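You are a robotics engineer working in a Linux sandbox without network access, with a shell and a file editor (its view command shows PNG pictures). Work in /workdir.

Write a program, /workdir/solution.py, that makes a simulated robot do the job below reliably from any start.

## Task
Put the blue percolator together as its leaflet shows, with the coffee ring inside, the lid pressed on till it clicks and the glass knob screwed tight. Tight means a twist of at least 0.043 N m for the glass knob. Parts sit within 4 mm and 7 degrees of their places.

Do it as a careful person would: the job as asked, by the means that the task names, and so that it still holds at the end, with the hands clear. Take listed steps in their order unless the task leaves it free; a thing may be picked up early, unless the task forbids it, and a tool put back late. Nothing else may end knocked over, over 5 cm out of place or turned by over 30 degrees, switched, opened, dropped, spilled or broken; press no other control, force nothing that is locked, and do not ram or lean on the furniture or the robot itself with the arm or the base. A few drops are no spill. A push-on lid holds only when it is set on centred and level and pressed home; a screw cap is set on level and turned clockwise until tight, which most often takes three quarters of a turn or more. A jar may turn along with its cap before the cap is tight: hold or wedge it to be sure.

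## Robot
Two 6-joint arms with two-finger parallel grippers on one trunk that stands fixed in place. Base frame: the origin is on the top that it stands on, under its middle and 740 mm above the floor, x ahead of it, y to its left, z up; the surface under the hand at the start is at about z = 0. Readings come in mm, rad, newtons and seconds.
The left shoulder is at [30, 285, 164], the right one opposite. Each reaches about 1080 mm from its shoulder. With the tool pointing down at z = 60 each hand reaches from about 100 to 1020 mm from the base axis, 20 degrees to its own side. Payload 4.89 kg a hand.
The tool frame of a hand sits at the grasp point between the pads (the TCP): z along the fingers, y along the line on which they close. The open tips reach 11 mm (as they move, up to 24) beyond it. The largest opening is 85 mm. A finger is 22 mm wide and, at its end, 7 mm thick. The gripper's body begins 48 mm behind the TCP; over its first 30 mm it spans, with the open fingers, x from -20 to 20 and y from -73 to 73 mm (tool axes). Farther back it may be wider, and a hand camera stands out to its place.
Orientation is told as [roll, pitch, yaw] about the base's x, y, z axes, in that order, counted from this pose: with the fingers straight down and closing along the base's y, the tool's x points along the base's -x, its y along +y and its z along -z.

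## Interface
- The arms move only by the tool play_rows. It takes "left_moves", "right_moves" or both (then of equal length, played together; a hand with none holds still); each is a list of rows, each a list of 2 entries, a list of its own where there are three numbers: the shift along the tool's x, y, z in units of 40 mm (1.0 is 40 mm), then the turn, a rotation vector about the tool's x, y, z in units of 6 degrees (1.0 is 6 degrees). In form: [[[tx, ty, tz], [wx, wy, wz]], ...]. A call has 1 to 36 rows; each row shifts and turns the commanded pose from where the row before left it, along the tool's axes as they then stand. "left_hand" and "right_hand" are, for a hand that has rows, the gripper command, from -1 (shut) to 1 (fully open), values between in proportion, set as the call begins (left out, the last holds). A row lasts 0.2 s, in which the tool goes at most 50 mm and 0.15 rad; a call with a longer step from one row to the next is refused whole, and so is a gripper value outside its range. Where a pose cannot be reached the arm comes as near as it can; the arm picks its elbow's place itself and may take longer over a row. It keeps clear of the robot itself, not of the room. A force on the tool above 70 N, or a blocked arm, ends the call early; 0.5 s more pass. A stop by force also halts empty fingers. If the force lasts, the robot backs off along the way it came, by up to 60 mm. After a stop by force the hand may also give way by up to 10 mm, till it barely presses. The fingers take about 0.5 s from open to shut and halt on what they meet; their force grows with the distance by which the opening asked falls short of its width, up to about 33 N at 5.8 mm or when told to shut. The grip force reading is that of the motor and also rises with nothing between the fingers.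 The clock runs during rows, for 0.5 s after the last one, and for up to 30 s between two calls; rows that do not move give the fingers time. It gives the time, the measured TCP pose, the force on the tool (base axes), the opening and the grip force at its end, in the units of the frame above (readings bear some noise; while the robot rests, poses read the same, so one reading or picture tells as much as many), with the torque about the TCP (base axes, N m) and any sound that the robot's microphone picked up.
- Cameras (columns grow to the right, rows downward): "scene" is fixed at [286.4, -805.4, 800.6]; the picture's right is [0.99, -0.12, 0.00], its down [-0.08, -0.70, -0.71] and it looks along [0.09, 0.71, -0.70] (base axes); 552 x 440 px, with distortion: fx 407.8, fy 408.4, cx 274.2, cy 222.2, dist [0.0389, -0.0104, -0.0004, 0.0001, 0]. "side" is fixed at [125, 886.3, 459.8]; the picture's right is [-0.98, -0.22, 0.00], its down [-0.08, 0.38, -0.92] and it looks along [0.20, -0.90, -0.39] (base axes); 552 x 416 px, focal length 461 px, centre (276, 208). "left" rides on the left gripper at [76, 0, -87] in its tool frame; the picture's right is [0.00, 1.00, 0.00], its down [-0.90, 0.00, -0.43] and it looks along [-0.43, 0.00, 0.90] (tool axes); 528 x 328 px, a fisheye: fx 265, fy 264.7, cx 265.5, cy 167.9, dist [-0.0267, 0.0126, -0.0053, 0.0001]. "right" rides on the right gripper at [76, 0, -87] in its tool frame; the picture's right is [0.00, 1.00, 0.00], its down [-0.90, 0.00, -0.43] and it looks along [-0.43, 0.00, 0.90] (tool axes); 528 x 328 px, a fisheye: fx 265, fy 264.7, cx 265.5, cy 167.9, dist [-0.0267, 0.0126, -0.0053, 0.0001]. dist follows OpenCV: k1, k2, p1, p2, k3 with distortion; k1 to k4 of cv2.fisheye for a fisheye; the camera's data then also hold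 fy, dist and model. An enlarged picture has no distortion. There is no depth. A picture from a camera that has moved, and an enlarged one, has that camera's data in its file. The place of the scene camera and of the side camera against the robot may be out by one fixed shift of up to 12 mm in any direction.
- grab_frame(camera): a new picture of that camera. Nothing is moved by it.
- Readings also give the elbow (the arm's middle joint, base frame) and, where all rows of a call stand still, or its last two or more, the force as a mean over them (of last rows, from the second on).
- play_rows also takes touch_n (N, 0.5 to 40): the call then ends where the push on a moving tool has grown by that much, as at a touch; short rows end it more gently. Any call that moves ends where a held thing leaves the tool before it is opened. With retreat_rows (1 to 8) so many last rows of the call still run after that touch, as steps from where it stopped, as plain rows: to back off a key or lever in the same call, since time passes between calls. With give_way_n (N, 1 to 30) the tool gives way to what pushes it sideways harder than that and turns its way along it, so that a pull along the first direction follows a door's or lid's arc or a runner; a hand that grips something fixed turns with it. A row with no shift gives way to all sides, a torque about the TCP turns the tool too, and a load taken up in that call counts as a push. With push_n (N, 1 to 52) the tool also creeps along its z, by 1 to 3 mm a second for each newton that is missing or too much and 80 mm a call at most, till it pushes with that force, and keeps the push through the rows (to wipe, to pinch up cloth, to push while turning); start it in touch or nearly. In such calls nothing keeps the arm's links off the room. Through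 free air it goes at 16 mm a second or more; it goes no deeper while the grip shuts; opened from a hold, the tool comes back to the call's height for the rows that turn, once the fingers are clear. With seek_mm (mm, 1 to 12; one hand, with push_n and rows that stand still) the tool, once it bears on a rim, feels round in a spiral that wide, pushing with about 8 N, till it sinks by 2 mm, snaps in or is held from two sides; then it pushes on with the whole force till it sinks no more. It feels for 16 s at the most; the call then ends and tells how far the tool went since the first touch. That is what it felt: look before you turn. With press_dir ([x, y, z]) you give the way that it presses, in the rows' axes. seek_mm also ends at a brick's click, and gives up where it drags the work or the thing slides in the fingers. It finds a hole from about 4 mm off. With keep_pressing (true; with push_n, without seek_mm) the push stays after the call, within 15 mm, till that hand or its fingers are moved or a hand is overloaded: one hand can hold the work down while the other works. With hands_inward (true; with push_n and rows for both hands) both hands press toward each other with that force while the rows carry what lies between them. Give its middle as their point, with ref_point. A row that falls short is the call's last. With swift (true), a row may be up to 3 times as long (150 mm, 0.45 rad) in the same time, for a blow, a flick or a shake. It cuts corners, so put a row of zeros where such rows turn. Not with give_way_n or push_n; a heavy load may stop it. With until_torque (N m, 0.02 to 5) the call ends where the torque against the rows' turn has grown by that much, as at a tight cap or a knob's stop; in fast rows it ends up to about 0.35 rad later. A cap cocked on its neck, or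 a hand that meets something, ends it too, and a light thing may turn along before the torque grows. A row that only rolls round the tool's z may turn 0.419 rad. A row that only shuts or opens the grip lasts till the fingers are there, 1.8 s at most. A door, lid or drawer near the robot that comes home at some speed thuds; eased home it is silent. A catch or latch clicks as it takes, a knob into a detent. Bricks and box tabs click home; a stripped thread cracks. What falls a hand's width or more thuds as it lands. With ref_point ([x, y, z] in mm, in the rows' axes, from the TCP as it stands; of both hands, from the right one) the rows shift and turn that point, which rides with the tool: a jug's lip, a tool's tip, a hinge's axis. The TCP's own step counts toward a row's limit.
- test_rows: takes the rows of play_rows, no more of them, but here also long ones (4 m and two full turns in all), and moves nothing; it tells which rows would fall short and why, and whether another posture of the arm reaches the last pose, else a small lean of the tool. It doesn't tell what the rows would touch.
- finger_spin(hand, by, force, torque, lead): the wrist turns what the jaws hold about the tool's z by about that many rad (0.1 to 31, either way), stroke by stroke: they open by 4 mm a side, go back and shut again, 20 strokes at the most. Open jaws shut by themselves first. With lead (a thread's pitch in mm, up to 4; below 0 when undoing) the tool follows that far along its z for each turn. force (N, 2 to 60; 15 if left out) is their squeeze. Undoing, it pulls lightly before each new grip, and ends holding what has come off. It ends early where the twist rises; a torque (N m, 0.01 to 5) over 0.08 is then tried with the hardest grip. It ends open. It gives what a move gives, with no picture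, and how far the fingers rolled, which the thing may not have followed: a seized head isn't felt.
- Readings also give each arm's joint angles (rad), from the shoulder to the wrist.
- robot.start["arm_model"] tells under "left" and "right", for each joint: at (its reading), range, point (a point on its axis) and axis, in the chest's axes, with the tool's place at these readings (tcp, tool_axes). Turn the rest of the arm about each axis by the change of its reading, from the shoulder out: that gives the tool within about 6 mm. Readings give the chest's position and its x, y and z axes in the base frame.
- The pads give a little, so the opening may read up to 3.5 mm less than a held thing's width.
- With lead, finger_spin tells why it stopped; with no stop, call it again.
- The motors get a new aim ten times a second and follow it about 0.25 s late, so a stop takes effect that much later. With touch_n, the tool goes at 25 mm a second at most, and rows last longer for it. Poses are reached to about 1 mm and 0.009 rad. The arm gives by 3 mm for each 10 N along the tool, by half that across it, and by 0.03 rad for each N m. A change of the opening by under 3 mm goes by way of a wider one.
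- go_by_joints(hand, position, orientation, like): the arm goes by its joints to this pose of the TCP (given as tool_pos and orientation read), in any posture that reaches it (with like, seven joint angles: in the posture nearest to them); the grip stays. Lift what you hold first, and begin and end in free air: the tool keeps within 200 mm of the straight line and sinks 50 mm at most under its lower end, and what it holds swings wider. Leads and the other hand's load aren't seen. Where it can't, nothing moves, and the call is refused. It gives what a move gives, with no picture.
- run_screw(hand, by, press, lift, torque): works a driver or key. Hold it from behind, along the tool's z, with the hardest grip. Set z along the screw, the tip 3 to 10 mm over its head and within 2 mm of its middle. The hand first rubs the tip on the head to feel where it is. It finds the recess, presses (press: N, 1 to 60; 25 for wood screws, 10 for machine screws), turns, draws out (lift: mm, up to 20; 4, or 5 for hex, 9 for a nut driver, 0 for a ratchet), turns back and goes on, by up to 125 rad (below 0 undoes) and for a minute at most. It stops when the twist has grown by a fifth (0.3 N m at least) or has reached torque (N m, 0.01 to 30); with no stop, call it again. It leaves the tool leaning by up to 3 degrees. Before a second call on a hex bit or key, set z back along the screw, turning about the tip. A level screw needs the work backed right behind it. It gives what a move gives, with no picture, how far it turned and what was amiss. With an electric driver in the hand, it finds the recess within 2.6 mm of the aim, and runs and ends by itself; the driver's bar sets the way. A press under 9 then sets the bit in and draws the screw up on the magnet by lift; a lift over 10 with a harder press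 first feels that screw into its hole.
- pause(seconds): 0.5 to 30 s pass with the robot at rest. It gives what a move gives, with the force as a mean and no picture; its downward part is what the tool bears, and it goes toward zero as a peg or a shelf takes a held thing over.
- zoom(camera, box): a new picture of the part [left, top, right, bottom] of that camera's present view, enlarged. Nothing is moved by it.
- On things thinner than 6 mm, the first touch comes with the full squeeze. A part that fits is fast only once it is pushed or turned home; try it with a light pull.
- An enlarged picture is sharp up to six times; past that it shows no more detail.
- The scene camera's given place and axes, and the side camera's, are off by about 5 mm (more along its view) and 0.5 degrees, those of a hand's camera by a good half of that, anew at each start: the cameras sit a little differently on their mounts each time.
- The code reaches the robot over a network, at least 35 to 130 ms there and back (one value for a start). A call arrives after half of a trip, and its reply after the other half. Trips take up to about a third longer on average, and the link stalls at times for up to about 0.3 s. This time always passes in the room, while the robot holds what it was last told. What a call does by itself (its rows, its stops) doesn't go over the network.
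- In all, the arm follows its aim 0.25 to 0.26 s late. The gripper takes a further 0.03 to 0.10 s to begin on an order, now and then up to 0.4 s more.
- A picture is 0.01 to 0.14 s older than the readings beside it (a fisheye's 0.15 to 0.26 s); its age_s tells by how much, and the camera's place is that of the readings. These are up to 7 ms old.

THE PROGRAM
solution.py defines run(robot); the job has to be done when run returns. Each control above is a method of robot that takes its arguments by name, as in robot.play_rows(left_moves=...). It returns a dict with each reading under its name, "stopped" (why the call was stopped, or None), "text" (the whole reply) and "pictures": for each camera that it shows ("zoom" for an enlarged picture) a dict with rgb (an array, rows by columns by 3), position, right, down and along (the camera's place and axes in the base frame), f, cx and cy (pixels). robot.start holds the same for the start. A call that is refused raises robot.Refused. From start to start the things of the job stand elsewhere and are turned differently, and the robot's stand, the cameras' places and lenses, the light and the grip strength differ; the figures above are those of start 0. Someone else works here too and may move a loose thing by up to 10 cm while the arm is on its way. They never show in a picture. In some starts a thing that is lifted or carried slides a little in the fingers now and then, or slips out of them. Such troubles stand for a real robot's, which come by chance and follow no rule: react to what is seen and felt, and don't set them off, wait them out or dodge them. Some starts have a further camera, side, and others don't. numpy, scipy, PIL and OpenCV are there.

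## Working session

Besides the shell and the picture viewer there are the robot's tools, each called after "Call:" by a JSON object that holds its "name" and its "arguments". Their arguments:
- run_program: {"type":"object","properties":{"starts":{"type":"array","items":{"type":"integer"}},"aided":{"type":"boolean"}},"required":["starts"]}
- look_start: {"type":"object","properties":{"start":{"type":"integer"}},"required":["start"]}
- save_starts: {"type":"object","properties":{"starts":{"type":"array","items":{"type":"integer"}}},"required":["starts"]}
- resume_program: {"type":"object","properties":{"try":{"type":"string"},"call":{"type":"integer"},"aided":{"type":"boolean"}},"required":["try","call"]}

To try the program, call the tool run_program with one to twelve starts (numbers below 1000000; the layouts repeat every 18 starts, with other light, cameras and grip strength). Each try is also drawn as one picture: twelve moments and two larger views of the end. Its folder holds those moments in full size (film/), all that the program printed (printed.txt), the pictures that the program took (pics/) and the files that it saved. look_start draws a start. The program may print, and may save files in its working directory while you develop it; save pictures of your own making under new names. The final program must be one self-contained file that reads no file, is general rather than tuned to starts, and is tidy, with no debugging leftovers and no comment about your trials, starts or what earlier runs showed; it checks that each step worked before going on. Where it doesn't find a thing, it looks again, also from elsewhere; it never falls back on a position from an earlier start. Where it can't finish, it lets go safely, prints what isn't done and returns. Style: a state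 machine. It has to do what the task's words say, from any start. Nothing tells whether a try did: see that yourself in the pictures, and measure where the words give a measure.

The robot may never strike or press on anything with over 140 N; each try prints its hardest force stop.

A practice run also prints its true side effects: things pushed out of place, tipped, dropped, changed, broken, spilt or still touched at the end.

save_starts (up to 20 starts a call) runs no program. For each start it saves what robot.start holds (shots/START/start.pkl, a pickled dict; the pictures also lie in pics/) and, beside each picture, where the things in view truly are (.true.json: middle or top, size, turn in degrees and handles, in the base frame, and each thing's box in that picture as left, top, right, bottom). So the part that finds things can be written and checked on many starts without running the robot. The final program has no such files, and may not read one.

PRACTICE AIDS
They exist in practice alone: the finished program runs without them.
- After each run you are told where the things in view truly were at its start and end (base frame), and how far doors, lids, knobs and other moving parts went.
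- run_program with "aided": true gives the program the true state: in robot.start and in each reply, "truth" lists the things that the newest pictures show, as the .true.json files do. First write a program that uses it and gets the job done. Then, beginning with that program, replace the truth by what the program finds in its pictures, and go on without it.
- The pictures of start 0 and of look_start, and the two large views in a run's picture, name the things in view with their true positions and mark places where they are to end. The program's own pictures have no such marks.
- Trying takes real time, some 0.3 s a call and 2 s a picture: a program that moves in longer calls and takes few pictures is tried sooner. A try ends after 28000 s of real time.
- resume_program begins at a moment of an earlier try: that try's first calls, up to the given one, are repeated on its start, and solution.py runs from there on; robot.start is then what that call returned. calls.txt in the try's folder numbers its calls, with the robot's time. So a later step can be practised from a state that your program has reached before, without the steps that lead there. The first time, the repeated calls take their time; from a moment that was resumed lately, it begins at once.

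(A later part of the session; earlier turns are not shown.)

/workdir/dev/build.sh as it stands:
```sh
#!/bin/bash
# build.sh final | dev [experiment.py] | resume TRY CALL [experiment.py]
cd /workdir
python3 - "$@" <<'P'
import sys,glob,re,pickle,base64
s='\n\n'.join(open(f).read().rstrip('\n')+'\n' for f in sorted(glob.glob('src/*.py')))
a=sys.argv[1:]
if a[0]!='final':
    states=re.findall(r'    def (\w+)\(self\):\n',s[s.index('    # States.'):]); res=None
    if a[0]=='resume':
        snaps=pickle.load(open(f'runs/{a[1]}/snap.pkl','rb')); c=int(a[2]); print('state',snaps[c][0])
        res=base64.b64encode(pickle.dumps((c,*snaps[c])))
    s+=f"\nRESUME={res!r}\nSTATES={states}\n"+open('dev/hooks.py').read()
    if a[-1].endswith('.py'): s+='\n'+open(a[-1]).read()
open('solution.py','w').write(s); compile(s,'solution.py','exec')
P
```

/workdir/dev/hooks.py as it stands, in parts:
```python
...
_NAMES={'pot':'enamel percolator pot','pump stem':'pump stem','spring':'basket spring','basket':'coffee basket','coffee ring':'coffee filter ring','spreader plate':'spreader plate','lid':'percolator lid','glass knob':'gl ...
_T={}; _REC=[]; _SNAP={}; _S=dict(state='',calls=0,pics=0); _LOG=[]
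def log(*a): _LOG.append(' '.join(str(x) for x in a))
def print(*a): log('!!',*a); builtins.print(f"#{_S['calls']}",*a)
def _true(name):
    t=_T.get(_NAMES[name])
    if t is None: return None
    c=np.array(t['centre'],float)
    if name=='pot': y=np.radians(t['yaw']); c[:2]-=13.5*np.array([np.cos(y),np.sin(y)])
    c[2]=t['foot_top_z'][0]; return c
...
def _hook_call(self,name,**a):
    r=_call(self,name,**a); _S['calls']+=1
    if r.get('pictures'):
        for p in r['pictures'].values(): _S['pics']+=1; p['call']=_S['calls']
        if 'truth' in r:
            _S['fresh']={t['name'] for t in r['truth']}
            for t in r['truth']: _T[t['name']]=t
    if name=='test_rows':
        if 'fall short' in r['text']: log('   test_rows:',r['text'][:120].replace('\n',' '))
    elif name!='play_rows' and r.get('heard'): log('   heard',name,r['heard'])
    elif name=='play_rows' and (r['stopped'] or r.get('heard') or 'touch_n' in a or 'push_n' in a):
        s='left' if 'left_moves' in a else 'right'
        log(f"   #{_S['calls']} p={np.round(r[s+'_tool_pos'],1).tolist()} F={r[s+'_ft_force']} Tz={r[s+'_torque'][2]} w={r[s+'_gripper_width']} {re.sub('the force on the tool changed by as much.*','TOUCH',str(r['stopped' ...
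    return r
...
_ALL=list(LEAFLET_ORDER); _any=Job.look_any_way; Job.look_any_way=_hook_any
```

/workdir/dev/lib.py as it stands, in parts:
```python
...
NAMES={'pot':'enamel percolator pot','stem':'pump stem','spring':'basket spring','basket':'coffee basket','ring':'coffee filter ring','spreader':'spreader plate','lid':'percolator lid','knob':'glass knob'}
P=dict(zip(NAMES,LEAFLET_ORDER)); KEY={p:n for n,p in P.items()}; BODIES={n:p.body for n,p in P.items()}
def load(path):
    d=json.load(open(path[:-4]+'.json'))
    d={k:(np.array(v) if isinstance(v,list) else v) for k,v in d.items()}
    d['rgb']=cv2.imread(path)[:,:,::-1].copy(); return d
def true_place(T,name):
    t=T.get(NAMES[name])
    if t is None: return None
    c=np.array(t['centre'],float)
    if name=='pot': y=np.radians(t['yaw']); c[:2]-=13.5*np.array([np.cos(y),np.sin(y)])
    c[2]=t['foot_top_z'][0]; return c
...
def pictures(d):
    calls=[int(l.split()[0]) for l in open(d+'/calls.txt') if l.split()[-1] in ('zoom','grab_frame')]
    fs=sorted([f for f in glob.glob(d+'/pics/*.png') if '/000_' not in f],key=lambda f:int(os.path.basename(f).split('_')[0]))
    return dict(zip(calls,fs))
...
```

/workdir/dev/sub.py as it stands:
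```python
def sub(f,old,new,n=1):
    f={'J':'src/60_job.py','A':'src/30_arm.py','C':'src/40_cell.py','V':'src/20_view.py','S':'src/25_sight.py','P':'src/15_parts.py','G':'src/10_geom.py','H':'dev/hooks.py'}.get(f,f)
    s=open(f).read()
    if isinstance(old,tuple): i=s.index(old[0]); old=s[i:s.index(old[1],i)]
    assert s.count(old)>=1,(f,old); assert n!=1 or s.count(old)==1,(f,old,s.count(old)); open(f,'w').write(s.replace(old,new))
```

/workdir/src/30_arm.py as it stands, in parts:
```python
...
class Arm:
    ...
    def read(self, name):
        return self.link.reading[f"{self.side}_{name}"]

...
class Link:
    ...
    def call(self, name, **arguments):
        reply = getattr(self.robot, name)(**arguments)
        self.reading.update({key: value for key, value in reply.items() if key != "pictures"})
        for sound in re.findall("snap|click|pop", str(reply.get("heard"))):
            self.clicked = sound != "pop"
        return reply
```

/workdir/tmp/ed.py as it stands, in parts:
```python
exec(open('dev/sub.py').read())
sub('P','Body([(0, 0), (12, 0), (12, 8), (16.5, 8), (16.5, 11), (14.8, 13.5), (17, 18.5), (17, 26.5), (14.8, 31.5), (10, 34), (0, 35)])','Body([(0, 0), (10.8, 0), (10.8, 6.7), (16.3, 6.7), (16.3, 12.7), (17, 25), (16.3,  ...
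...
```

Call:
{"name": "run_program", "arguments": {"starts": [71,72,73,74,75,76,77,78,79], "aided": true}}

```text
start 71: the program ran to its end; ended at 531 s after 321 calls; force stops 0; side effects: none; picture: runs/040_start71/film.png
truly, at the start (base frame, mm): enamel percolator pot middle [281.0, 29.0, 73.0], turned 84.0 degrees; pump stem middle [122.0, 61.0, 80.0], turned -63.0 degrees; basket spring middle [248.0, 207.0, 8.0], turned -19.0 degrees; coffee basket middle [229.0, 365.0, 23.0], turned -71.0 degrees; coffee filter ring middle [342.0, 186.0, 13.0], turned 88.0 degrees; spreader plate middle [159.0, -265.0, 9.0], turned 65.0 degrees; percolator lid middle [326.0, -240.0, 18.0], turned 67.0 degrees; glass knob middle [157.0, -58.0, 18.0], turned -152.0 degrees; percolator leaflet middle [579.0, 88.0, 133.0], turned -92.0 degrees
truly, at the end (base frame, mm): enamel percolator pot middle [287.0, 32.0, 73.0], turned 78.0 degrees; pump stem middle [284.0, 19.0, 84.0], turned -55.0 degrees; basket spring middle [284.0, 19.0, 77.0], turned -45.0 degrees; coffee basket middle [285.0, 19.0, 107.0], turned -151.0 degrees; coffee filter ring middle [286.0, 18.0, 101.0], turned 36.0 degrees; spreader plate middle [285.0, 19.0, 139.0], turned 73.0 degrees; percolator lid middle [284.0, 18.0, 155.0], turned 106.0 degrees; glass knob middle [284.0, 18.0, 184.0], turned -157.0 degrees; percolator leaflet middle [579.0, 88.0, 133.0], turned -92.0 degrees; red knob middle [305.0, 810.0, 14.0], turned -40.0 degrees; burner cap middle [390.0, 810.0, 8.0], turned -90.0 degrees; small grate middle [390.0, 940.0, 21.0], turned -88.0 degrees; red knob middle [220.0, 810.0, 14.0], turned -155.0 degrees; small grate middle [220.0, 940.0, 21.0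], turned -92.0 degrees
sounds snap calls 321 pics 65 real 835

start 72: the program ran to its end; ended at 804 s after 454 calls; force stops 0; side effects: none; picture: runs/040_start72/film.png
truly, at the start (base frame, mm): enamel percolator pot middle [411.0, -202.0, 73.0], turned -178.0 degrees; pump stem middle [212.0, 64.0, 80.0], turned 154.0 degrees; basket spring middle [320.0, 429.0, 8.0], turned 142.0 degrees; coffee basket middle [353.0, -59.0, 23.0], turned -22.0 degrees; coffee filter ring middle [403.0, 212.0, 13.0], turned -110.0 degrees; spreader plate middle [216.0, -85.0, 9.0], turned 114.0 degrees; percolator lid middle [353.0, -435.0, 18.0], turned -64.0 degrees; glass knob middle [117.0, -252.0, 18.0], turned -83.0 degrees; percolator leaflet middle [633.0, 45.0, 133.0], turned -92.0 degrees
truly, at the end (base frame, mm): enamel percolator pot middle [412.0, -201.0, 73.0], turned -180.0 degrees; pump stem middle [426.0, -202.0, 84.0], turned -167.0 degrees; basket spring middle [426.0, -201.0, 77.0], turned 141.0 degrees; coffee basket middle [426.0, -202.0, 107.0], turned 63.0 degrees; coffee filter ring middle [426.0, -201.0, 101.0], turned -98.0 degrees; spreader plate middle [426.0, -202.0, 139.0], turned 173.0 degrees; percolator lid middle [426.0, -201.0, 155.0], turned -25.0 degrees; glass knob middle [426.0, -201.0, 184.0], turned 68.0 degrees; short log middle [308.0, -850.0, 10.0], turned -91.0 degrees; percolator leaflet middle [633.0, 45.0, 133.0], turned -92.0 degrees; short log middle [252.0, -850.0, 10.0], turned -89.0 degrees; short log middle [196.0, -850.0, 10.0], turned -92.0 degrees; long log middle [308.0, -1000.0, 10.0], turned -91.0 degrees; long log middle [252.0, -1000.0, 10.0], turned -89.0 degrees; short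 log middle [140.0, -850.0, 10.0], turned -88.0 degrees
#123 basket, carry: it slipped out of the fingers
#276 lid, carry: it slipped out of the fingers
#347 glass knob, carry: no way to the pot
#365 glass knob, carry: no way to the pot
#369 glass knob, put_back: the arm fell short
sounds thud thud snap calls 454 pics 84 real 1189

start 73: the program ran to its end; ended at 606 s after 362 calls; force stops 0; side effects: none; picture: runs/040_start73/film.png
truly, at the start (base frame, mm): enamel percolator pot middle [376.0, 129.0, 73.0], turned 113.0 degrees; pump stem middle [250.0, 395.0, 80.0], turned -64.0 degrees; basket spring middle [188.0, 131.0, 8.0], turned 122.0 degrees; coffee basket middle [493.0, 464.0, 23.0], turned 51.0 degrees; coffee filter ring middle [147.0, 244.0, 13.0], turned 51.0 degrees; spreader plate middle [143.0, -244.0, 9.0], turned -98.0 degrees; percolator lid middle [414.0, -300.0, 18.0], turned -23.0 degrees; glass knob middle [325.0, -66.0, 18.0], turned 165.0 degrees; percolator leaflet middle [640.0, 120.0, 133.0], turned -93.0 degrees
truly, at the end (base frame, mm): enamel percolator pot middle [378.0, 127.0, 73.0], turned 109.0 degrees; pump stem middle [383.0, 113.0, 84.0], turned -125.0 degrees; coffee basket middle [384.0, 113.0, 107.0], turned 3.0 degrees; coffee filter ring middle [384.0, 112.0, 101.0], turned 81.0 degrees; spreader plate middle [384.0, 113.0, 139.0], turned -56.0 degrees; percolator lid middle [382.0, 114.0, 155.0], turned 18.0 degrees; glass knob middle [382.0, 114.0, 184.0], turned 178.0 degrees; percolator leaflet middle [640.0, 120.0, 133.0], turned -93.0 degrees; red knob middle [355.0, 860.0, 14.0], turned -40.0 degrees; red knob middle [270.0, 860.0, 14.0], turned -155.0 degrees;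 burner cap middle [440.0, 860.0, 8.0], turned -90.0 degrees; small grate middle [440.0, 990.0, 21.0], turned -88.0 degrees; small grate middle [270.0, 990.0, 21.0], turned -92.0 degrees
#224 lid, grasp: it slipped out of the fingers
sounds snap calls 362 pics 73 real 976

start 74: the program ran to its end; ended at 626 s after 382 calls; force stops 0; side effects: none; picture: runs/040_start74/film.png
truly, at the start (base frame, mm): enamel percolator pot middle [271.0, -50.0, 73.0], turned 162.0 degrees; pump stem middle [247.0, 361.0, 80.0], turned -48.0 degrees; basket spring middle [201.0, 181.0, 8.0], turned -125.0 degrees; coffee basket middle [387.0, 326.0, 23.0], turned 77.0 degrees; coffee filter ring middle [382.0, 151.0, 13.0], turned 12.0 degrees; spreader plate middle [228.0, -311.0, 9.0], turned 111.0 degrees; percolator lid middle [323.0, -491.0, 18.0], turned 167.0 degrees; glass knob middle [431.0, -86.0, 18.0], turned -20.0 degrees; percolator leaflet middle [630.0, 30.0, 133.0], turned -94.0 degrees
truly, at the end (base frame, mm): enamel percolator pot middle [273.0, -52.0, 73.0], turned 161.0 degrees; pump stem middle [285.0, -56.0, 84.0], turned -123.0 degrees; coffee basket middle [285.0, -57.0, 107.0], turned 10.0 degrees; coffee filter ring middle [286.0, -56.0, 101.0], turned -20.0 degrees; spreader plate middle [286.0, -56.0, 139.0], turned 156.0 degrees; percolator lid middle [286.0, -56.0, 155.0], turned -104.0 degrees; glass knob middle [286.0, -56.0, 184.0], turned -5.0 degrees; small grate middle [440.0, 890.0, 21.0], turned -88.0 degrees; small grate middle [270.0, 890.0, 21.0], turned -92.0 degrees; red knob middle [355.0, 760.0, 14.0], turned -40.0 degrees; burner cap middle [440.0, 760.0, 8.0], turned -90.0 degrees; red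 knob middle [270.0, 760.0, 14.0], turned -155.0 degrees; percolator leaflet middle [630.0, 30.0, 133.0], turned -94.0 degrees
sounds snap calls 382 pics 74 real 979

start 75: the program ran to its end; ended at 673 s after 375 calls; force stops 0; side effects: none; picture: runs/040_start75/film.png
truly, at the start (base frame, mm): enamel percolator pot middle [257.0, -40.0, 73.0], turned -88.0 degrees; pump stem middle [474.0, 356.0, 80.0], turned -22.0 degrees; basket spring middle [244.0, 89.0, 8.0], turned -62.0 degrees; coffee basket middle [422.0, 170.0, 23.0], turned -31.0 degrees; coffee filter ring middle [72.0, 216.0, 13.0], turned 100.0 degrees; spreader plate middle [410.0, -277.0, 9.0], turned -107.0 degrees; percolator lid middle [194.0, -249.0, 18.0], turned -90.0 degrees; glass knob middle [360.0, -134.0, 18.0], turned -79.0 degrees; percolator leaflet middle [640.0, -18.0, 133.0], turned -89.0 degrees
truly, at the end (base frame, mm): enamel percolator pot middle [253.0, -44.0, 73.0], turned -95.0 degrees; pump stem middle [255.0, -31.0, 84.0], turned -81.0 degrees; basket spring middle [255.0, -32.0, 77.0], turned -54.0 degrees; coffee basket middle [255.0, -32.0, 107.0], turned -73.0 degrees; coffee filter ring middle [255.0, -30.0, 101.0], turned 62.0 degrees; spreader plate middle [255.0, -32.0, 139.0], turned -73.0 degrees; percolator lid middle [254.0, -30.0, 155.0], turned -64.0 degrees; glass knob middle [254.0, -30.0, 184.0], turned -71.0 degrees; small grate middle [440.0, 890.0, 21.0], turned -88.0 degrees; small grate middle [270.0, 890.0, 21.0], turned -92.0 degrees; red knob middle [355.0, 760.0, 14.0], turned -40.0 degrees; red knob middle [270.0, 760.0, 14.0], turned -155.0 degrees; burner cap middle [440.0, 760.0, 8.0], turned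 -90.0 degrees
#57 pump stem, carry: it slipped out of the fingers
sounds snap calls 375 pics 73 real 1050

start 76: the program ran to its end; ended at 536 s after 327 calls; force stops 0; side effects: none; picture: runs/040_start76/film.png
truly, at the start (base frame, mm): enamel percolator pot middle [169.0, -66.0, 73.0], turned -13.0 degrees; pump stem middle [224.0, 128.0, 80.0], turned -48.0 degrees; basket spring middle [394.0, 254.0, 8.0], turned -121.0 degrees; coffee basket middle [252.0, 303.0, 23.0], turned 28.0 degrees; coffee filter ring middle [343.0, 80.0, 13.0], turned -128.0 degrees; spreader plate middle [199.0, -273.0, 9.0], turned -6.0 degrees; percolator lid middle [336.0, -298.0, 18.0], turned -79.0 degrees; glass knob middle [320.0, -107.0, 18.0], turned 57.0 degrees; percolator leaflet middle [599.0, -25.0, 133.0], turned -90.0 degrees
truly, at the end (base frame, mm): enamel percolator pot middle [166.0, -62.0, 73.0], turned -16.0 degrees; pump stem middle [153.0, -59.0, 84.0], turned -67.0 degrees; basket spring middle [153.0, -58.0, 77.0], turned -154.0 degrees; coffee basket middle [154.0, -58.0, 107.0], turned -56.0 degrees; coffee filter ring middle [154.0, -59.0, 101.0], turned -166.0 degrees; spreader plate middle [153.0, -58.0, 139.0], turned 20.0 degrees; percolator lid middle [153.0, -58.0, 155.0], turned -20.0 degrees; glass knob middle [153.0, -58.0, 184.0], turned 85.0 degrees; small grate middle [390.0, 890.0, 21.0], turned -88.0 degrees; burner cap middle [390.0, 760.0, 8.0], turned -90.0 degrees; red knob middle [305.0, 760.0, 14.0], turned -40.0 degrees; small grate middle [220.0, 890.0, 21.0], turned -92.0 degrees; red knob middle [220.0, 760.0, 14.0], turned -155.0 degrees
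sounds snap calls 327 pics 67 real 880

start 77: the program ran to its end; ended at 491 s after 300 calls; force stops 0; side effects: none; picture: runs/040_start77/film.png
truly, at the start (base frame, mm): enamel percolator pot middle [300.0, -12.0, 73.0], turned -94.0 degrees; pump stem middle [131.0, 80.0, 80.0], turned 89.0 degrees; basket spring middle [159.0, -14.0, 8.0], turned 40.0 degrees; coffee basket middle [422.0, 217.0, 23.0], turned -43.0 degrees; coffee filter ring middle [231.0, 250.0, 13.0], turned -44.0 degrees; spreader plate middle [435.0, 0.0, 9.0], turned 97.0 degrees; percolator lid middle [340.0, -202.0, 18.0], turned 114.0 degrees; glass knob middle [158.0, -145.0, 18.0], turned -158.0 degrees; percolator leaflet middle [599.0, 25.0, 133.0], turned -90.0 degrees
truly, at the end (base frame, mm): enamel percolator pot middle [303.0, -10.0, 73.0], turned -98.0 degrees; pump stem middle [306.0, 5.0, 84.0], turned 100.0 degrees; basket spring middle [308.0, 5.0, 77.0], turned 49.0 degrees; coffee basket middle [307.0, 5.0, 107.0], turned -73.0 degrees; coffee filter ring middle [309.0, 6.0, 101.0], turned -71.0 degrees; spreader plate middle [307.0, 5.0, 139.0], turned 83.0 degrees; percolator lid middle [305.0, 4.0, 155.0], turned 126.0 degrees; glass knob middle [305.0, 4.0, 184.0], turned -133.0 degrees; percolator leaflet middle [599.0, 25.0, 133.0], turned -90.0 degrees; short log middle [258.0, -800.0, 10.0], turned -91.0 degrees; short log middle [202.0, -800.0, 10.0], turned -89.0 degrees; long log middle [258.0, -950.0, 10.0], turned -91.0 degrees; long log middle [202.0, -950.0, 10.0], turned -89.0 degrees; short log middle [146.0, -800.0, 10.0], turned -92.0 degrees
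sounds snap calls 300 pics 58 real 820

start 78: the program ran to its end; ended at 575 s after 351 calls; force stops 0; side effects: none; picture: runs/040_start78/film.png
truly, at the start (base frame, mm): enamel percolator pot middle [200.0, -130.0, 73.0], turned 6.0 degrees; pump stem middle [323.0, 170.0, 80.0], turned -87.0 degrees; basket spring middle [195.0, 199.0, 8.0], turned 25.0 degrees; coffee basket middle [450.0, 130.0, 23.0], turned -162.0 degrees; coffee filter ring middle [356.0, 279.0, 13.0], turned -170.0 degrees; spreader plate middle [179.0, 98.0, 9.0], turned 65.0 degrees; percolator lid middle [455.0, -248.0, 18.0], turned -53.0 degrees; glass knob middle [325.0, 38.0, 18.0], turned -65.0 degrees; percolator leaflet middle [649.0, 75.0, 133.0], turned -90.0 degrees
truly, at the end (base frame, mm): enamel percolator pot middle [203.0, -135.0, 73.0], turned -7.0 degrees; pump stem middle [188.0, -133.0, 84.0], turned -146.0 degrees; coffee basket middle [187.0, -133.0, 107.0], turned 154.0 degrees; coffee filter ring middle [188.0, -132.0, 101.0], turned 136.0 degrees; spreader plate middle [187.0, -133.0, 139.0], turned 38.0 degrees; percolator lid middle [189.0, -134.0, 155.0], turned -31.0 degrees; glass knob middle [189.0, -134.0, 184.0], turned -73.0 degrees; red knob middle [355.0, 860.0, 14.0], turned -40.0 degrees; red knob middle [270.0, 860.0, 14.0], turned -155.0 degrees; burner cap middle [440.0, 860.0, 8.0], turned -90.0 degrees; small grate middle [440.0, 990.0, 21.0], turned -88.0 degrees; small grate middle [270.0, 990.0, 21.0], turned -92.0 degrees
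#185 spreader plate, insert: it stopped 31 mm from its seat
sounds snap calls 351 pics 68 real 949

start 79: the program ran to its end; ended at 634 s after 367 calls; force stops 0; side effects: none; picture: runs/040_start79/film.png
truly, at the start (base frame, mm): enamel percolator pot middle [306.0, -114.0, 73.0], turned -9.0 degrees; pump stem middle [104.0, 106.0, 80.0], turned -99.0 degrees; basket spring middle [312.0, 0.0, 8.0], turned 58.0 degrees; coffee basket middle [93.0, 248.0, 23.0], turned -105.0 degrees; coffee filter ring middle [279.0, 83.0, 13.0], turned 138.0 degrees; spreader plate middle [-22.0, -243.0, 9.0], turned -54.0 degrees; percolator lid middle [218.0, -448.0, 18.0], turned -63.0 degrees; glass knob middle [200.0, -289.0, 18.0], turned -99.0 degrees; percolator leaflet middle [534.0, -101.0, 133.0], turned -87.0 degrees
truly, at the end (base frame, mm): enamel percolator pot middle [306.0, -112.0, 73.0], turned -16.0 degrees; pump stem middle [293.0, -108.0, 84.0], turned -107.0 degrees; coffee basket middle [292.0, -108.0, 107.0], turned -154.0 degrees; coffee filter ring middle [293.0, -108.0, 101.0], turned 111.0 degrees; spreader plate middle [292.0, -108.0, 139.0], turned -43.0 degrees; percolator lid middle [293.0, -108.0, 155.0], turned 3.0 degrees; glass knob middle [293.0, -108.0, 184.0], turned -75.0 degrees; percolator leaflet middle [534.0, -101.0, 133.0], turned -87.0 degrees; small grate middle [340.0, 890.0, 21.0], turned -88.0 degrees; burner cap middle [340.0, 760.0, 8.0], turned -90.0 degrees; red knob middle [255.0, 760.0, 14.0], turned -40.0 degrees; small grate middle [170.0, 890.0, 21.0], turned -92.0 degrees; red knob middle [170.0, 760.0, 14.0], turned -155.0 degrees
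#194 spreader plate, carry: it slipped out of the fingers
sounds snap calls 367 pics 73 real 1002
```

```bash
cd /workdir && cat > dev/t42.py <<'P'
from lib import *
import sys
# offsets of the inner parts from the pot axis over time, from the truth files of the pictures
for d in sorted(glob.glob('runs/'+sys.argv[1])):
    print(d)
    last=None
    for c,f in sorted(pictures(d).items()):
        tf=f[:-4]+'.true.json'
        if not os.path.exists(tf): continue
        T={t['name']:t for t in json.load(open(tf))['things']}
        ax=true_place(T,'pot')
        if ax is None: continue
        s=' '.join(f"{n[:4]}{np.round(true_place(T,n)[:2]-ax[:2],1).tolist()}" for n in list(NAMES)[1:] if NAMES[n] in T and np.linalg.norm(true_place(T,n)[:2]-ax[:2])<10 and true_place(T,n)[2]<P[n].seat+3)
        s=f"pot {ax[:2].round(1)} {T[NAMES['pot']]['yaw']} "+s
        if s!=last: print(' ',c,s)
        last=s
P
ls runs/040_start77/pics | head; python3 dev/t42.py 040_start77; grep -n "" runs/040_start77/log.txt | sed -n 20,175p | cut -c1-170
```

```text
000_left.json
000_left.png
000_right.json
000_right.png
000_scene.json
000_scene.png
000_side.json
000_side.png
005_left.json
005_left.png
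runs/040_start77
20:   #43 fit pot q=0.64 moved=[-2.1, -1.1, 0.0] tilt=0.0 err=[1.7, 1.4, 0.0] true tilt 0
21:#43 t=73 choose pump stem
22:    left lean 0 roll -0.1
23:#45 t=79 find pump stem
24:   #46 fit pump stem q=0.71 moved=[2.5, 2.2, 0.0] tilt=0.0 err=[1.5, 0.2, 0.0] true tilt 0
25:#46 t=79 approach pump stem
26:   #48 p=[132.4, 78.9, 196.6] F=[0.3, 0.2, -1.2] Tz=0.02 w=32.1 None 
27:   #49 fit pump stem q=0.71 moved=[-0.1, 0.1, 0.0] tilt=0.0 err=[1.4, 0.3, 0.0] true tilt 0
28:#51 t=86 grasp pump stem
29:   #52 p=[132.2, 80.8, 128.1] F=[0.0, 0.6, 0.8] Tz=0.01 w=32.1 None 
30:#56 t=93 carry pump stem
31:   #59 fit pot q=0.83 moved=[-0.4, -0.5, 0.0] tilt=0.0 err=[1.3, 0.9, 0.0] true tilt 0
32:#59 t=98 align pump stem
33:   #61 fit pump stem in hand q=0.84 moved=[1.0, 0.5, -0.9] tilt=0.4 err=[0.7, -0.8, -0.8] true tilt 0
34:   #62 fit pot q=0.72 moved=[0.4, -0.1, 0.0] tilt=0.0 err=[1.7, 0.8, 0.0] true tilt 0
35:#64 t=103 insert pump stem
36:   #65 p=[302.1, 1.6, 147.3] F=[0.9, -1.0, -0.9] Tz=-0.02 w=8.0 None 
37:   #67 p=[302.1, 2.4, 132.0] F=[-1.0, 0.4, 0.5] Tz=0.01 w=8.0 row 13 (left hand): TOUCH 
38:#69 t=118 verify pump stem
39:   #71 fit pump stem q=0.79 moved=[0.4, 1.1, 0.0] tilt=0.0 err=[1.7, 0.5, 0.0] true tilt 0
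40:#71 t=119 advance pump stem
41:#71 t=119 choose spring
42:    left lean 0 roll -0.0
43:#73 t=123 find spring
44:   #74 fit spring q=0.62 moved=[2.2, 0.9, 0.0] tilt=0.0 err=[1.2, 0.9, 0.0] true tilt 0
45:#74 t=123 approach spring
46:   #76 p=[160.4, -12.7, 53.0] F=[0.5, 0.4, -0.7] Tz=-0.02 w=39.0 None 
47:   #77 p=[160.4, -12.7, 53.0] F=[0.2, 0.1, 0.3] Tz=-0.01 w=39.0 None 
48:   #78 fit spring q=0.54 moved=[0.1, -0.1, 0.0] tilt=0.0 err=[1.3, 0.8, 0.0] true tilt 0
49:#81 t=136 grasp spring
50:   #82 p=[160.6, -13.4, 25.6] F=[-0.6, -0.4, -0.4] Tz=0.0 w=39.0 None 
51:#85 t=142 carry spring
52:   #88 fit pot q=0.81 moved=[0.4, 0.1, 0.0] tilt=0.0 err=[1.7, 1.0, 0.0] true tilt 0
53:   #88 fit pump stem q=0.75 moved=[-0.4, -0.1, 0.0] tilt=0.0 err=[1.7, 0.5, 0.0] true tilt 0
54:#88 t=146 align spring
55:   #90 fit spring in hand q=0.41 moved=[-0.0, 0.0, 0.4] tilt=0.3 err=[0.5, -0.2, 0.7] true tilt 1
56:   #91 fit pot q=0.65 moved=[-0.4, -0.5, 0.0] tilt=0.0 err=[1.3, 0.5, 0.0] true tilt 0
57:#93 t=152 insert spring
58:   #94 p=[303.0, 3.1, 119.7] F=[-0.6, 0.5, 0.0] Tz=-0.01 w=14.7 None 
59:#96 t=161 verify spring
60:   #98 fit spring q=0.67 moved=[1.7, 0.8, 0.0] tilt=0.0 err=[1.3, 0.4, 0.0] true tilt 0
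61:#98 t=162 advance spring
62:#98 t=162 choose basket
63:    left lean 0 roll -0.1
64:#100 t=166 find basket
65:   #101 fit basket q=0.80 moved=[1.0, 1.9, 0.0] tilt=0.0 err=[1.0, 0.9, 0.0] true tilt 0
66:#101 t=166 approach basket
67:   #103 p=[423.6, 218.6, 84.2] F=[0.5, 0.4, -0.8] Tz=0.03 w=34.8 None 
68:   #104 fit basket q=0.67 moved=[-0.2, 0.2, 0.0] tilt=0.0 err=[0.8, 1.0, 0.0] true tilt 0
69:#106 t=177 grasp basket
70:   #107 p=[422.6, 218.4, 48.5] F=[0.1, 0.2, 0.4] Tz=-0.04 w=34.8 None 
71:#110 t=183 carry basket
72:   #113 fit pot q=0.78 moved=[0.1, 0.0, 0.0] tilt=0.0 err=[1.8, 1.0, 0.0] true tilt 0
73:   #113 fit pump stem q=0.68 moved=[1.1, 0.3, 0.0] tilt=0.0 err=[0.9, 0.8, 0.0] true tilt 0
74:#113 t=188 align basket
75:   #115 fit basket in hand q=0.67 moved=[0.7, 0.8, -0.7] tilt=0.2 err=[1.1, 0.6, -0.6] true tilt 0
76:   #116 fit pot q=0.68 moved=[-0.2, -0.2, 0.0] tilt=0.0 err=[1.6, 0.8, 0.0] true tilt 0
77:#119 t=194 insert basket
78:   #120 p=[303.7, 3.4, 147.5] F=[-0.1, -1.2, -1.3] Tz=0.01 w=14.0 None 
79:   #121 p=[303.1, 3.9, 133.6] F=[0.3, 0.3, 0.6] Tz=0.02 w=14.0 row 12 (left hand): TOUCH 
80:#123 t=205 verify basket
81:   #125 fit basket q=0.79 moved=[0.1, 0.8, 0.0] tilt=0.0 err=[1.1, 0.6, 0.0] true tilt 0
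82:#125 t=207 advance basket
83:#125 t=207 choose coffee ring
84:    left lean 10 roll -0.0
85:#127 t=212 find coffee ring
86:   #128 fit coffee ring q=0.58 moved=[2.7, 4.2, 0.0] tilt=0.0 err=[1.7, 0.2, 0.0] true tilt 0
87:#128 t=212 approach coffee ring
88:   #130 p=[234.8, 248.0, 59.9] F=[0.4, -1.1, 0.1] Tz=0.0 w=84.8 None 
89:   #131 fit coffee ring q=0.63 moved=[-0.3, -0.3, 0.0] tilt=0.0 err=[1.5, -0.1, 0.0] true tilt 0
90:#134 t=224 grasp coffee ring
91:   #135 p=[235.2, 249.0, 26.0] F=[-0.3, -0.6, 1.2] Tz=0.01 w=84.8 None 
92:#144 t=234 carry coffee ring
93:   #147 fit pot q=0.75 moved=[-0.8, 0.6, 0.0] tilt=0.0 err=[1.1, 1.7, 0.0] true tilt 0
94:   #147 fit basket q=0.78 moved=[0.8, -0.8, 0.0] tilt=0.0 err=[1.2, 0.3, 0.0] true tilt 0
95:#147 t=239 align coffee ring
96:   #149 fit coffee ring in hand q=0.57 moved=[0.3, 0.8, -0.7] tilt=0.1 err=[0.7, -0.2, -0.2] true tilt 0
97:   #150 fit pot q=0.70 moved=[0.2, -0.6, 0.0] tilt=0.0 err=[1.3, 1.0, 0.0] true tilt 0
98:#152 t=245 insert coffee ring
99:   #153 p=[305.4, 1.0, 154.5] F=[0.0, -0.1, 0.2] Tz=-0.01 w=61.3 None 
100:#155 t=251 verify coffee ring
101:   #157 fit coffee ring q=0.71 moved=[0.5, -0.6, 0.0] tilt=0.0 err=[1.7, 0.8, 0.0] true tilt 0
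102:#157 t=253 advance coffee ring
103:#157 t=253 choose spreader plate
104:    left lean 0 roll -0.2
105:#159 t=256 find spreader plate
106:   #160 fit spreader plate q=0.80 moved=[0.5, 2.3, 0.0] tilt=0.0 err=[1.5, 0.3, 0.0] true tilt 0
107:#160 t=256 approach spreader plate
108:   #162 p=[438.4, -0.6, 58.6] F=[0.1, -0.2, -0.2] Tz=-0.04 w=45.1 None 
109:   #163 fit spreader plate q=0.73 moved=[-0.2, -0.2, 0.0] tilt=0.0 err=[1.3, 0.2, 0.0] true tilt 0
110:#166 t=268 grasp spreader plate
111:   #167 p=[436.2, 0.1, 28.7] F=[1.2, 0.4, 0.3] Tz=-0.01 w=45.1 None 
112:#170 t=273 carry spreader plate
113:   #173 fit pot q=0.86 moved=[0.8, -0.6, 0.0] tilt=0.0 err=[1.8, 1.0, 0.0] true tilt 0
114:   #173 fit basket q=0.91 moved=[-0.2, 0.5, 0.0] tilt=0.0 err=[1.7, 0.2, 0.0] true tilt 0
115:#173 t=278 align spreader plate
116:   #175 fit spreader plate in hand q=0.74 moved=[0.8, 0.4, -0.8] tilt=0.2 err=[0.9, 0.7, 0.0] true tilt 0
117:   #176 fit pot q=0.68 moved=[-0.2, -0.2, 0.0] tilt=0.0 err=[1.6, 0.8, 0.0] true tilt 0
118:#177 t=283 insert spreader plate
119:   #178 p=[304.4, 3.7, 172.5] F=[-0.2, -0.6, -0.1] Tz=0.0 w=21.4 None 
120:   #179 p=[304.2, 3.1, 159.0] F=[-0.4, -0.4, 0.0] Tz=0.01 w=21.4 row 11 (left hand): TOUCH 
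121:#181 t=291 verify spreader plate
122:   #183 fit spreader plate q=0.80 moved=[-0.3, -0.3, 0.0] tilt=0.0 err=[1.4, 0.9, 0.0] true tilt 0
123:#183 t=293 advance spreader plate
124:#183 t=293 choose lid
125:    left lean 0 roll 0.2
126:#185 t=297 find lid
127:   #186 fit lid q=0.82 moved=[1.3, 2.3, 0.0] tilt=0.0 err=[1.3, 0.3, 0.0] true tilt 0
128:#186 t=297 approach lid
129:   #188 p=[342.1, -201.4, 72.7] F=[-0.8, -0.1, 0.1] Tz=-0.02 w=58.3 None 
130:   #189 fit lid q=0.74 moved=[-0.5, 0.1, 0.0] tilt=0.0 err=[0.9, 0.3, 0.0] true tilt 0
131:#191 t=308 grasp lid
132:   #192 p=[341.0, -200.8, 48.3] F=[-0.2, 0.4, 0.4] Tz=0.03 w=58.3 None 
133:#196 t=314 carry lid
134:   #199 fit pot q=0.85 moved=[0.0, -0.2, 0.0] tilt=0.0 err=[1.8, 0.8, 0.0] true tilt 0
135:#199 t=318 align lid
136:   #201 fit lid in hand q=0.71 moved=[0.5, 0.3, -0.6] tilt=0.3 err=[1.1, -0.2, -0.6] true tilt 0
137:   #202 fit pot q=0.70 moved=[-0.1, 0.0, 0.0] tilt=0.0 err=[1.7, 0.8, 0.0] true tilt 0
138:#205 t=324 insert lid
139:   #206 p=[302.6, 1.8, 199.6] F=[0.2, 0.6, -0.2] Tz=0.0 w=34.0 None 
140:   #208 p=[302.4, 2.0, 186.7] F=[-0.8, 0.0, 0.6] Tz=-0.01 w=34.0 row 11 (left hand): TOUCH 
141:#208 t=330 press lid
142:   #209 p=[302.2, 1.6, 185.0] F=[-0.1, -0.9, 0.5] Tz=-0.05 w=34.0 row 13 (left hand): TOUCH snap
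143:#212 t=337 advance lid
144:#212 t=337 choose glass knob
145:    left lean 0 roll 0.1
146:#214 t=341 find glass knob
147:   #215 fit glass knob q=0.75 moved=[1.5, 3.4, 0.0] tilt=0.0 err=[1.5, 0.4, 0.0] true tilt 0
148:#215 t=341 approach glass knob
149:   #217 p=[160.4, -143.4, 73.0] F=[0.2, -0.4, 1.4] Tz=-0.01 w=57.2 None 
150:   #218 fit glass knob q=0.77 moved=[-0.5, -0.2, 0.0] tilt=0.0 err=[1.0, 0.2, 0.0] true tilt 0
151:#224 t=355 grasp glass knob
152:   #225 p=[160.2, -144.7, 36.4] F=[0.8, -0.3, -0.1] Tz=0.0 w=57.2 None 
153:#229 t=362 carry glass knob
154:   #232 fit lid q=0.84 moved=[-0.4, 0.4, 0.0] tilt=0.0 err=[1.4, 0.6, 0.0] true tilt 0
155:#232 t=366 align glass knob
156:   #234 fit glass knob in hand q=0.79 moved=[1.1, 0.5, -0.5] tilt=0.2 err=[1.0, -0.2, -0.4] true tilt 0
157:   #235 fit lid q=0.75 moved=[0.0, 0.2, 0.0] tilt=0.0 err=[1.4, 0.8, 0.0] true tilt 0
158:#237 t=372 insert glass knob
159:   #238 p=[300.9, 2.4, 208.8] F=[-0.4, 0.6, -0.4] Tz=0.01 w=33.8 row 7 (left hand): TOUCH 
160:#240 t=378 verify glass knob
161:   #242 fit glass knob q=0.72 moved=[-0.3, 0.4, 0.0] tilt=0.0 err=[1.1, 0.1, 0.0] true tilt 0
162:#242 t=379 screw glass knob
163:   #245 fit lid q=0.74 moved=[-0.6, 0.6, 0.0] tilt=0.0 err=[0.8, 0.2, 0.0] true tilt 0
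164:   #251 p=[301.2, 3.2, 208.1] F=[0.0, 0.1, -0.6] Tz=-0.01 w=57.4 None 
165:   #255 p=[301.2, 3.1, 207.1] F=[-2.9, 2.2, 9.8] Tz=0.03 w=33.6 None 
166:   #256 p=[301.4, 2.7, 206.3] F=[-3.4, 1.3, 9.6] Tz=-0.02 w=33.6 None 
167:   #257 p=[301.5, 3.0, 205.3] F=[-3.0, 3.1, 10.3] Tz=0.06 w=33.6 None 
168:   #258 p=[301.5, 3.0, 205.2] F=[-3.9, 1.6, 10.4] Tz=-0.02 w=33.6 None 
169:   #264 fit lid q=0.71 moved=[0.8, 0.4, 0.0] tilt=0.0 err=[1.6, 0.6, 0.0] true tilt 0
170:   #267 p=[302.9, 3.6, 204.8] F=[0.6, -0.4, -0.4] Tz=0.01 w=58.3 None 
171:   #270 p=[302.7, 3.3, 204.2] F=[-2.8, 1.9, 10.3] Tz=0.02 w=32.9 None 
172:   #271 p=[302.2, 2.6, 203.5] F=[-1.7, -1.2, 10.3] Tz=0.01 w=32.9 None 
173:   #272 p=[302.3, 3.1, 202.5] F=[-4.3, 1.0, 11.2] Tz=0.02 w=32.9 None 
174:   #273 p=[302.3, 3.2, 202.4] F=[-4.5, 2.1, 10.1] Tz=-0.04 w=32.9 None 
175:   #279 fit lid q=0.67 moved=[0.8, 0.1, 0.0] tilt=0.0 err=[1.4, 0.8, 0.0] true tilt 0
```

```bash
cd /workdir && ls runs/040_start77 runs/040_start77/film; cat runs/040_start77/*.json 2>/dev/null | head -c 1500; sed -n 175,200p runs/040_start77/log.txt | cut -c1-170; cat start0/pics/000_scene.true.json 2>/dev/null | head -c 2500; ls start0 start0/pics
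```

```text
runs/040_start77:
calls.txt
film
film.png
log.txt
pics
printed.txt
rec.pkl
snap.pkl
solution.py

runs/040_start77/film:
00_0s.png
01_23s.png
02_63s.png
03_85s.png
04_109s.png
05_140s.png
06_175s.png
07_223s.png
08_281s.png
09_330s.png
10_410s.png
11_491s.png
   #279 fit lid q=0.67 moved=[0.8, 0.1, 0.0] tilt=0.0 err=[1.4, 0.8, 0.0] true tilt 0
   #282 p=[303.4, 4.0, 203.5] F=[0.1, -0.4, 0.0] Tz=-0.02 w=57.1 None 
   #285 p=[303.2, 3.8, 202.8] F=[-2.3, 1.4, 9.5] Tz=0.03 w=33.8 None 
   #286 p=[303.7, 3.9, 202.5] F=[-0.9, 0.9, 0.9] Tz=-0.09 w=33.8 row 9 (left hand): the torque grew by the amount asked; the commanded pose is now the measured one 
   #291 fit lid q=0.70 moved=[0.9, 0.9, 0.0] tilt=0.0 err=[1.3, 0.6, 0.0] true tilt 0
   #293 p=[304.4, 4.7, 201.3] F=[0.4, -0.1, -0.8] Tz=0.01 w=58.1 None 
   #296 p=[305.0, 4.5, 201.8] F=[-0.3, -1.0, 0.0] Tz=0.01 w=33.4 row 7 (left hand): the torque grew by the amount asked; the commanded pose is now the measured one 
    turned 12.65
#298 t=487 advance glass knob
#298 t=487 finish glass knob
start0:
pics

start0/pics:
000_left.json
000_left.png
000_right.json
000_right.png
000_scene.json
000_scene.png
000_side.json
000_side.png
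```

```bash
cd /workdir && python3 - <<'P'
exec(open('dev/sub.py').read())
sub('H',"""            for t in r['truth']: _T[t['name']]=t
""","""            for t in r['truth']: _T[t['name']]=t
            ax=_true('pot')
            if ax is not None and _S['state'] in ('verify','screw','carry','finish','press'):
                o=' '.join(f"{p.name[-6:]}{np.round(_true(p.name)[:2]-ax[:2],1).tolist()}" for p in _ALL[1:] if _NAMES[p.name] in _S['fresh'] and np.linalg.norm(_true(p.name)[:2]-ax[:2])<10 and _true(p.name)[2]<p.seat+3)
                log(f"   OFF pot {ax[:2].round(1)} {_T[_NAMES['pot']]['yaw']} {o}")
""")
P
cat > dev/e_x.py <<'P'
def before(j,state):
    if state in ('finish','screw','press'): j.link.call('grab_frame',camera='scene')
P
dev/build.sh resume 040_start77 183 dev/e_x.py
```

```text
state choose
```

Call:
{"name": "resume_program", "arguments": {"try": "040_start77", "call": 183, "aided": true}}

```text
start 77: the program ran to its end; ended at 491 s after 120 calls; force stops 0; side effects: none; picture: runs/041_start77/film.png
truly, at the start (base frame, mm): enamel percolator pot middle [300.0, -12.0, 73.0], turned -94.0 degrees; pump stem middle [131.0, 80.0, 80.0], turned 89.0 degrees; basket spring middle [159.0, -14.0, 8.0], turned 40.0 degrees; coffee basket middle [422.0, 217.0, 23.0], turned -43.0 degrees; coffee filter ring middle [231.0, 250.0, 13.0], turned -44.0 degrees; spreader plate middle [435.0, 0.0, 9.0], turned 97.0 degrees; percolator lid middle [340.0, -202.0, 18.0], turned 114.0 degrees; glass knob middle [158.0, -145.0, 18.0], turned -158.0 degrees; percolator leaflet middle [599.0, 25.0, 133.0], turned -90.0 degrees
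truly, at the end (base frame, mm): enamel percolator pot middle [306.0, -8.0, 73.0], turned -98.0 degrees; pump stem middle [310.0, 7.0, 84.0], turned 101.0 degrees; basket spring middle [311.0, 7.0, 77.0], turned 50.0 degrees; coffee basket middle [310.0, 7.0, 107.0], turned -73.0 degrees; coffee filter ring middle [310.0, 7.0, 101.0], turned -72.0 degrees; spreader plate middle [310.0, 7.0, 139.0], turned 83.0 degrees; percolator lid middle [309.0, 7.0, 155.0], turned 126.0 degrees; glass knob middle [309.0, 7.0, 184.0], turned -132.0 degrees; percolator leaflet middle [599.0, 25.0, 133.0], turned -90.0 degrees; short log middle [258.0, -800.0, 10.0], turned -91.0 degrees; short log middle [202.0, -800.0, 10.0], turned -89.0 degrees; long log middle [258.0, -950.0, 10.0], turned -91.0 degrees; long log middle [202.0, -950.0, 10.0], turned -89.0 degrees; short log middle [146.0, -800.0, 10.0], turned -92.0 degrees
sounds snap calls 303 pics 18 real 358
```

```bash
cd /workdir && grep -n "OFF\|^#" runs/041_start77/log.txt | cut -c1-200
```

```text
1:#183 t=292 choose lid
3:#185 t=296 find lid
5:#186 t=296 approach lid
8:#192 t=308 grasp lid
10:#202 t=318 carry lid
11:   OFF pot [301.9   2.5] -94.0 p stem[2.1, 1.5] spring[3.1, 1.5] basket[2.1, 1.5] e ring[2.1, 0.5]  plate[2.1, 1.5]
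13:#205 t=322 align lid
16:#210 t=328 insert lid
19:#214 t=333 press lid
20:   OFF pot [301.9   2.5] -94.0 p stem[2.1, 1.5] spring[3.1, 1.5] basket[2.1, 1.5] e ring[2.1, 0.5]  plate[2.1, 1.5] lid[0.1, -0.5]
22:#218 t=340 advance lid
23:#218 t=340 choose glass knob
25:#220 t=344 find glass knob
27:#221 t=344 approach glass knob
30:#225 t=354 grasp glass knob
32:#229 t=360 carry glass knob
33:   OFF pot [301.7   2.5] -93.0 p stem[1.3, 0.5] spring[3.3, 1.5] basket[2.3, 1.5] e ring[2.3, 0.5]  plate[2.3, 1.5] lid[0.3, 0.5]
35:#232 t=365 align glass knob
38:#238 t=372 insert glass knob
40:#241 t=377 verify glass knob
41:   OFF pot [302.9   4.5] -94.0 p stem[1.1, 0.5] spring[2.1, 0.5] basket[2.1, 1.5] e ring[2.1, 0.5]  plate[2.1, 1.5] lid[0.1, 0.5] s knob[0.1, 0.5]
43:#243 t=378 screw glass knob
44:   OFF pot [302.9   4.5] -94.0 p stem[1.1, 0.5] spring[2.1, 0.5] basket[2.1, 1.5] e ring[2.1, 0.5]  plate[2.1, 1.5] lid[0.1, 0.5] s knob[0.1, 0.5]
45:   OFF pot [302.9   4.5] -94.0 p stem[1.1, 0.5] spring[2.1, 0.5] basket[2.1, 1.5] e ring[2.1, 0.5]  plate[2.1, 1.5] lid[0.1, 0.5] s knob[0.1, 0.5]
52:   OFF pot [302.9   4.5] -94.0 p stem[2.1, 0.5] spring[3.1, 1.5] basket[3.1, 1.5] e ring[2.1, 1.5]  plate[2.1, 1.5] lid[1.1, 1.5] s knob[1.1, 1.5]
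59:   OFF pot [304.9   4.5] -94.0 p stem[1.1, 1.5] spring[2.1, 1.5] basket[2.1, 1.5] e ring[1.1, 1.5]  plate[2.1, 1.5] lid[0.1, 1.5] s knob[0.1, 1.5]
64:   OFF pot [306.4   5.4] -96.0 p stem[1.6, 0.6] spring[2.6, 1.6] basket[2.6, 1.6] e ring[2.6, 0.6]  plate[2.6, 1.6] lid[0.6, 1.6] s knob[0.6, 1.6]
69:#300 t=487 advance glass knob
70:#300 t=487 finish glass knob
71:   OFF pot [307.9   5.4] -98.0 p stem[2.1, 1.6] spring[3.1, 1.6] basket[2.1, 1.6] e ring[2.1, 1.6]  plate[2.1, 1.6] lid[1.1, 1.6] s knob[1.1, 1.6]
```

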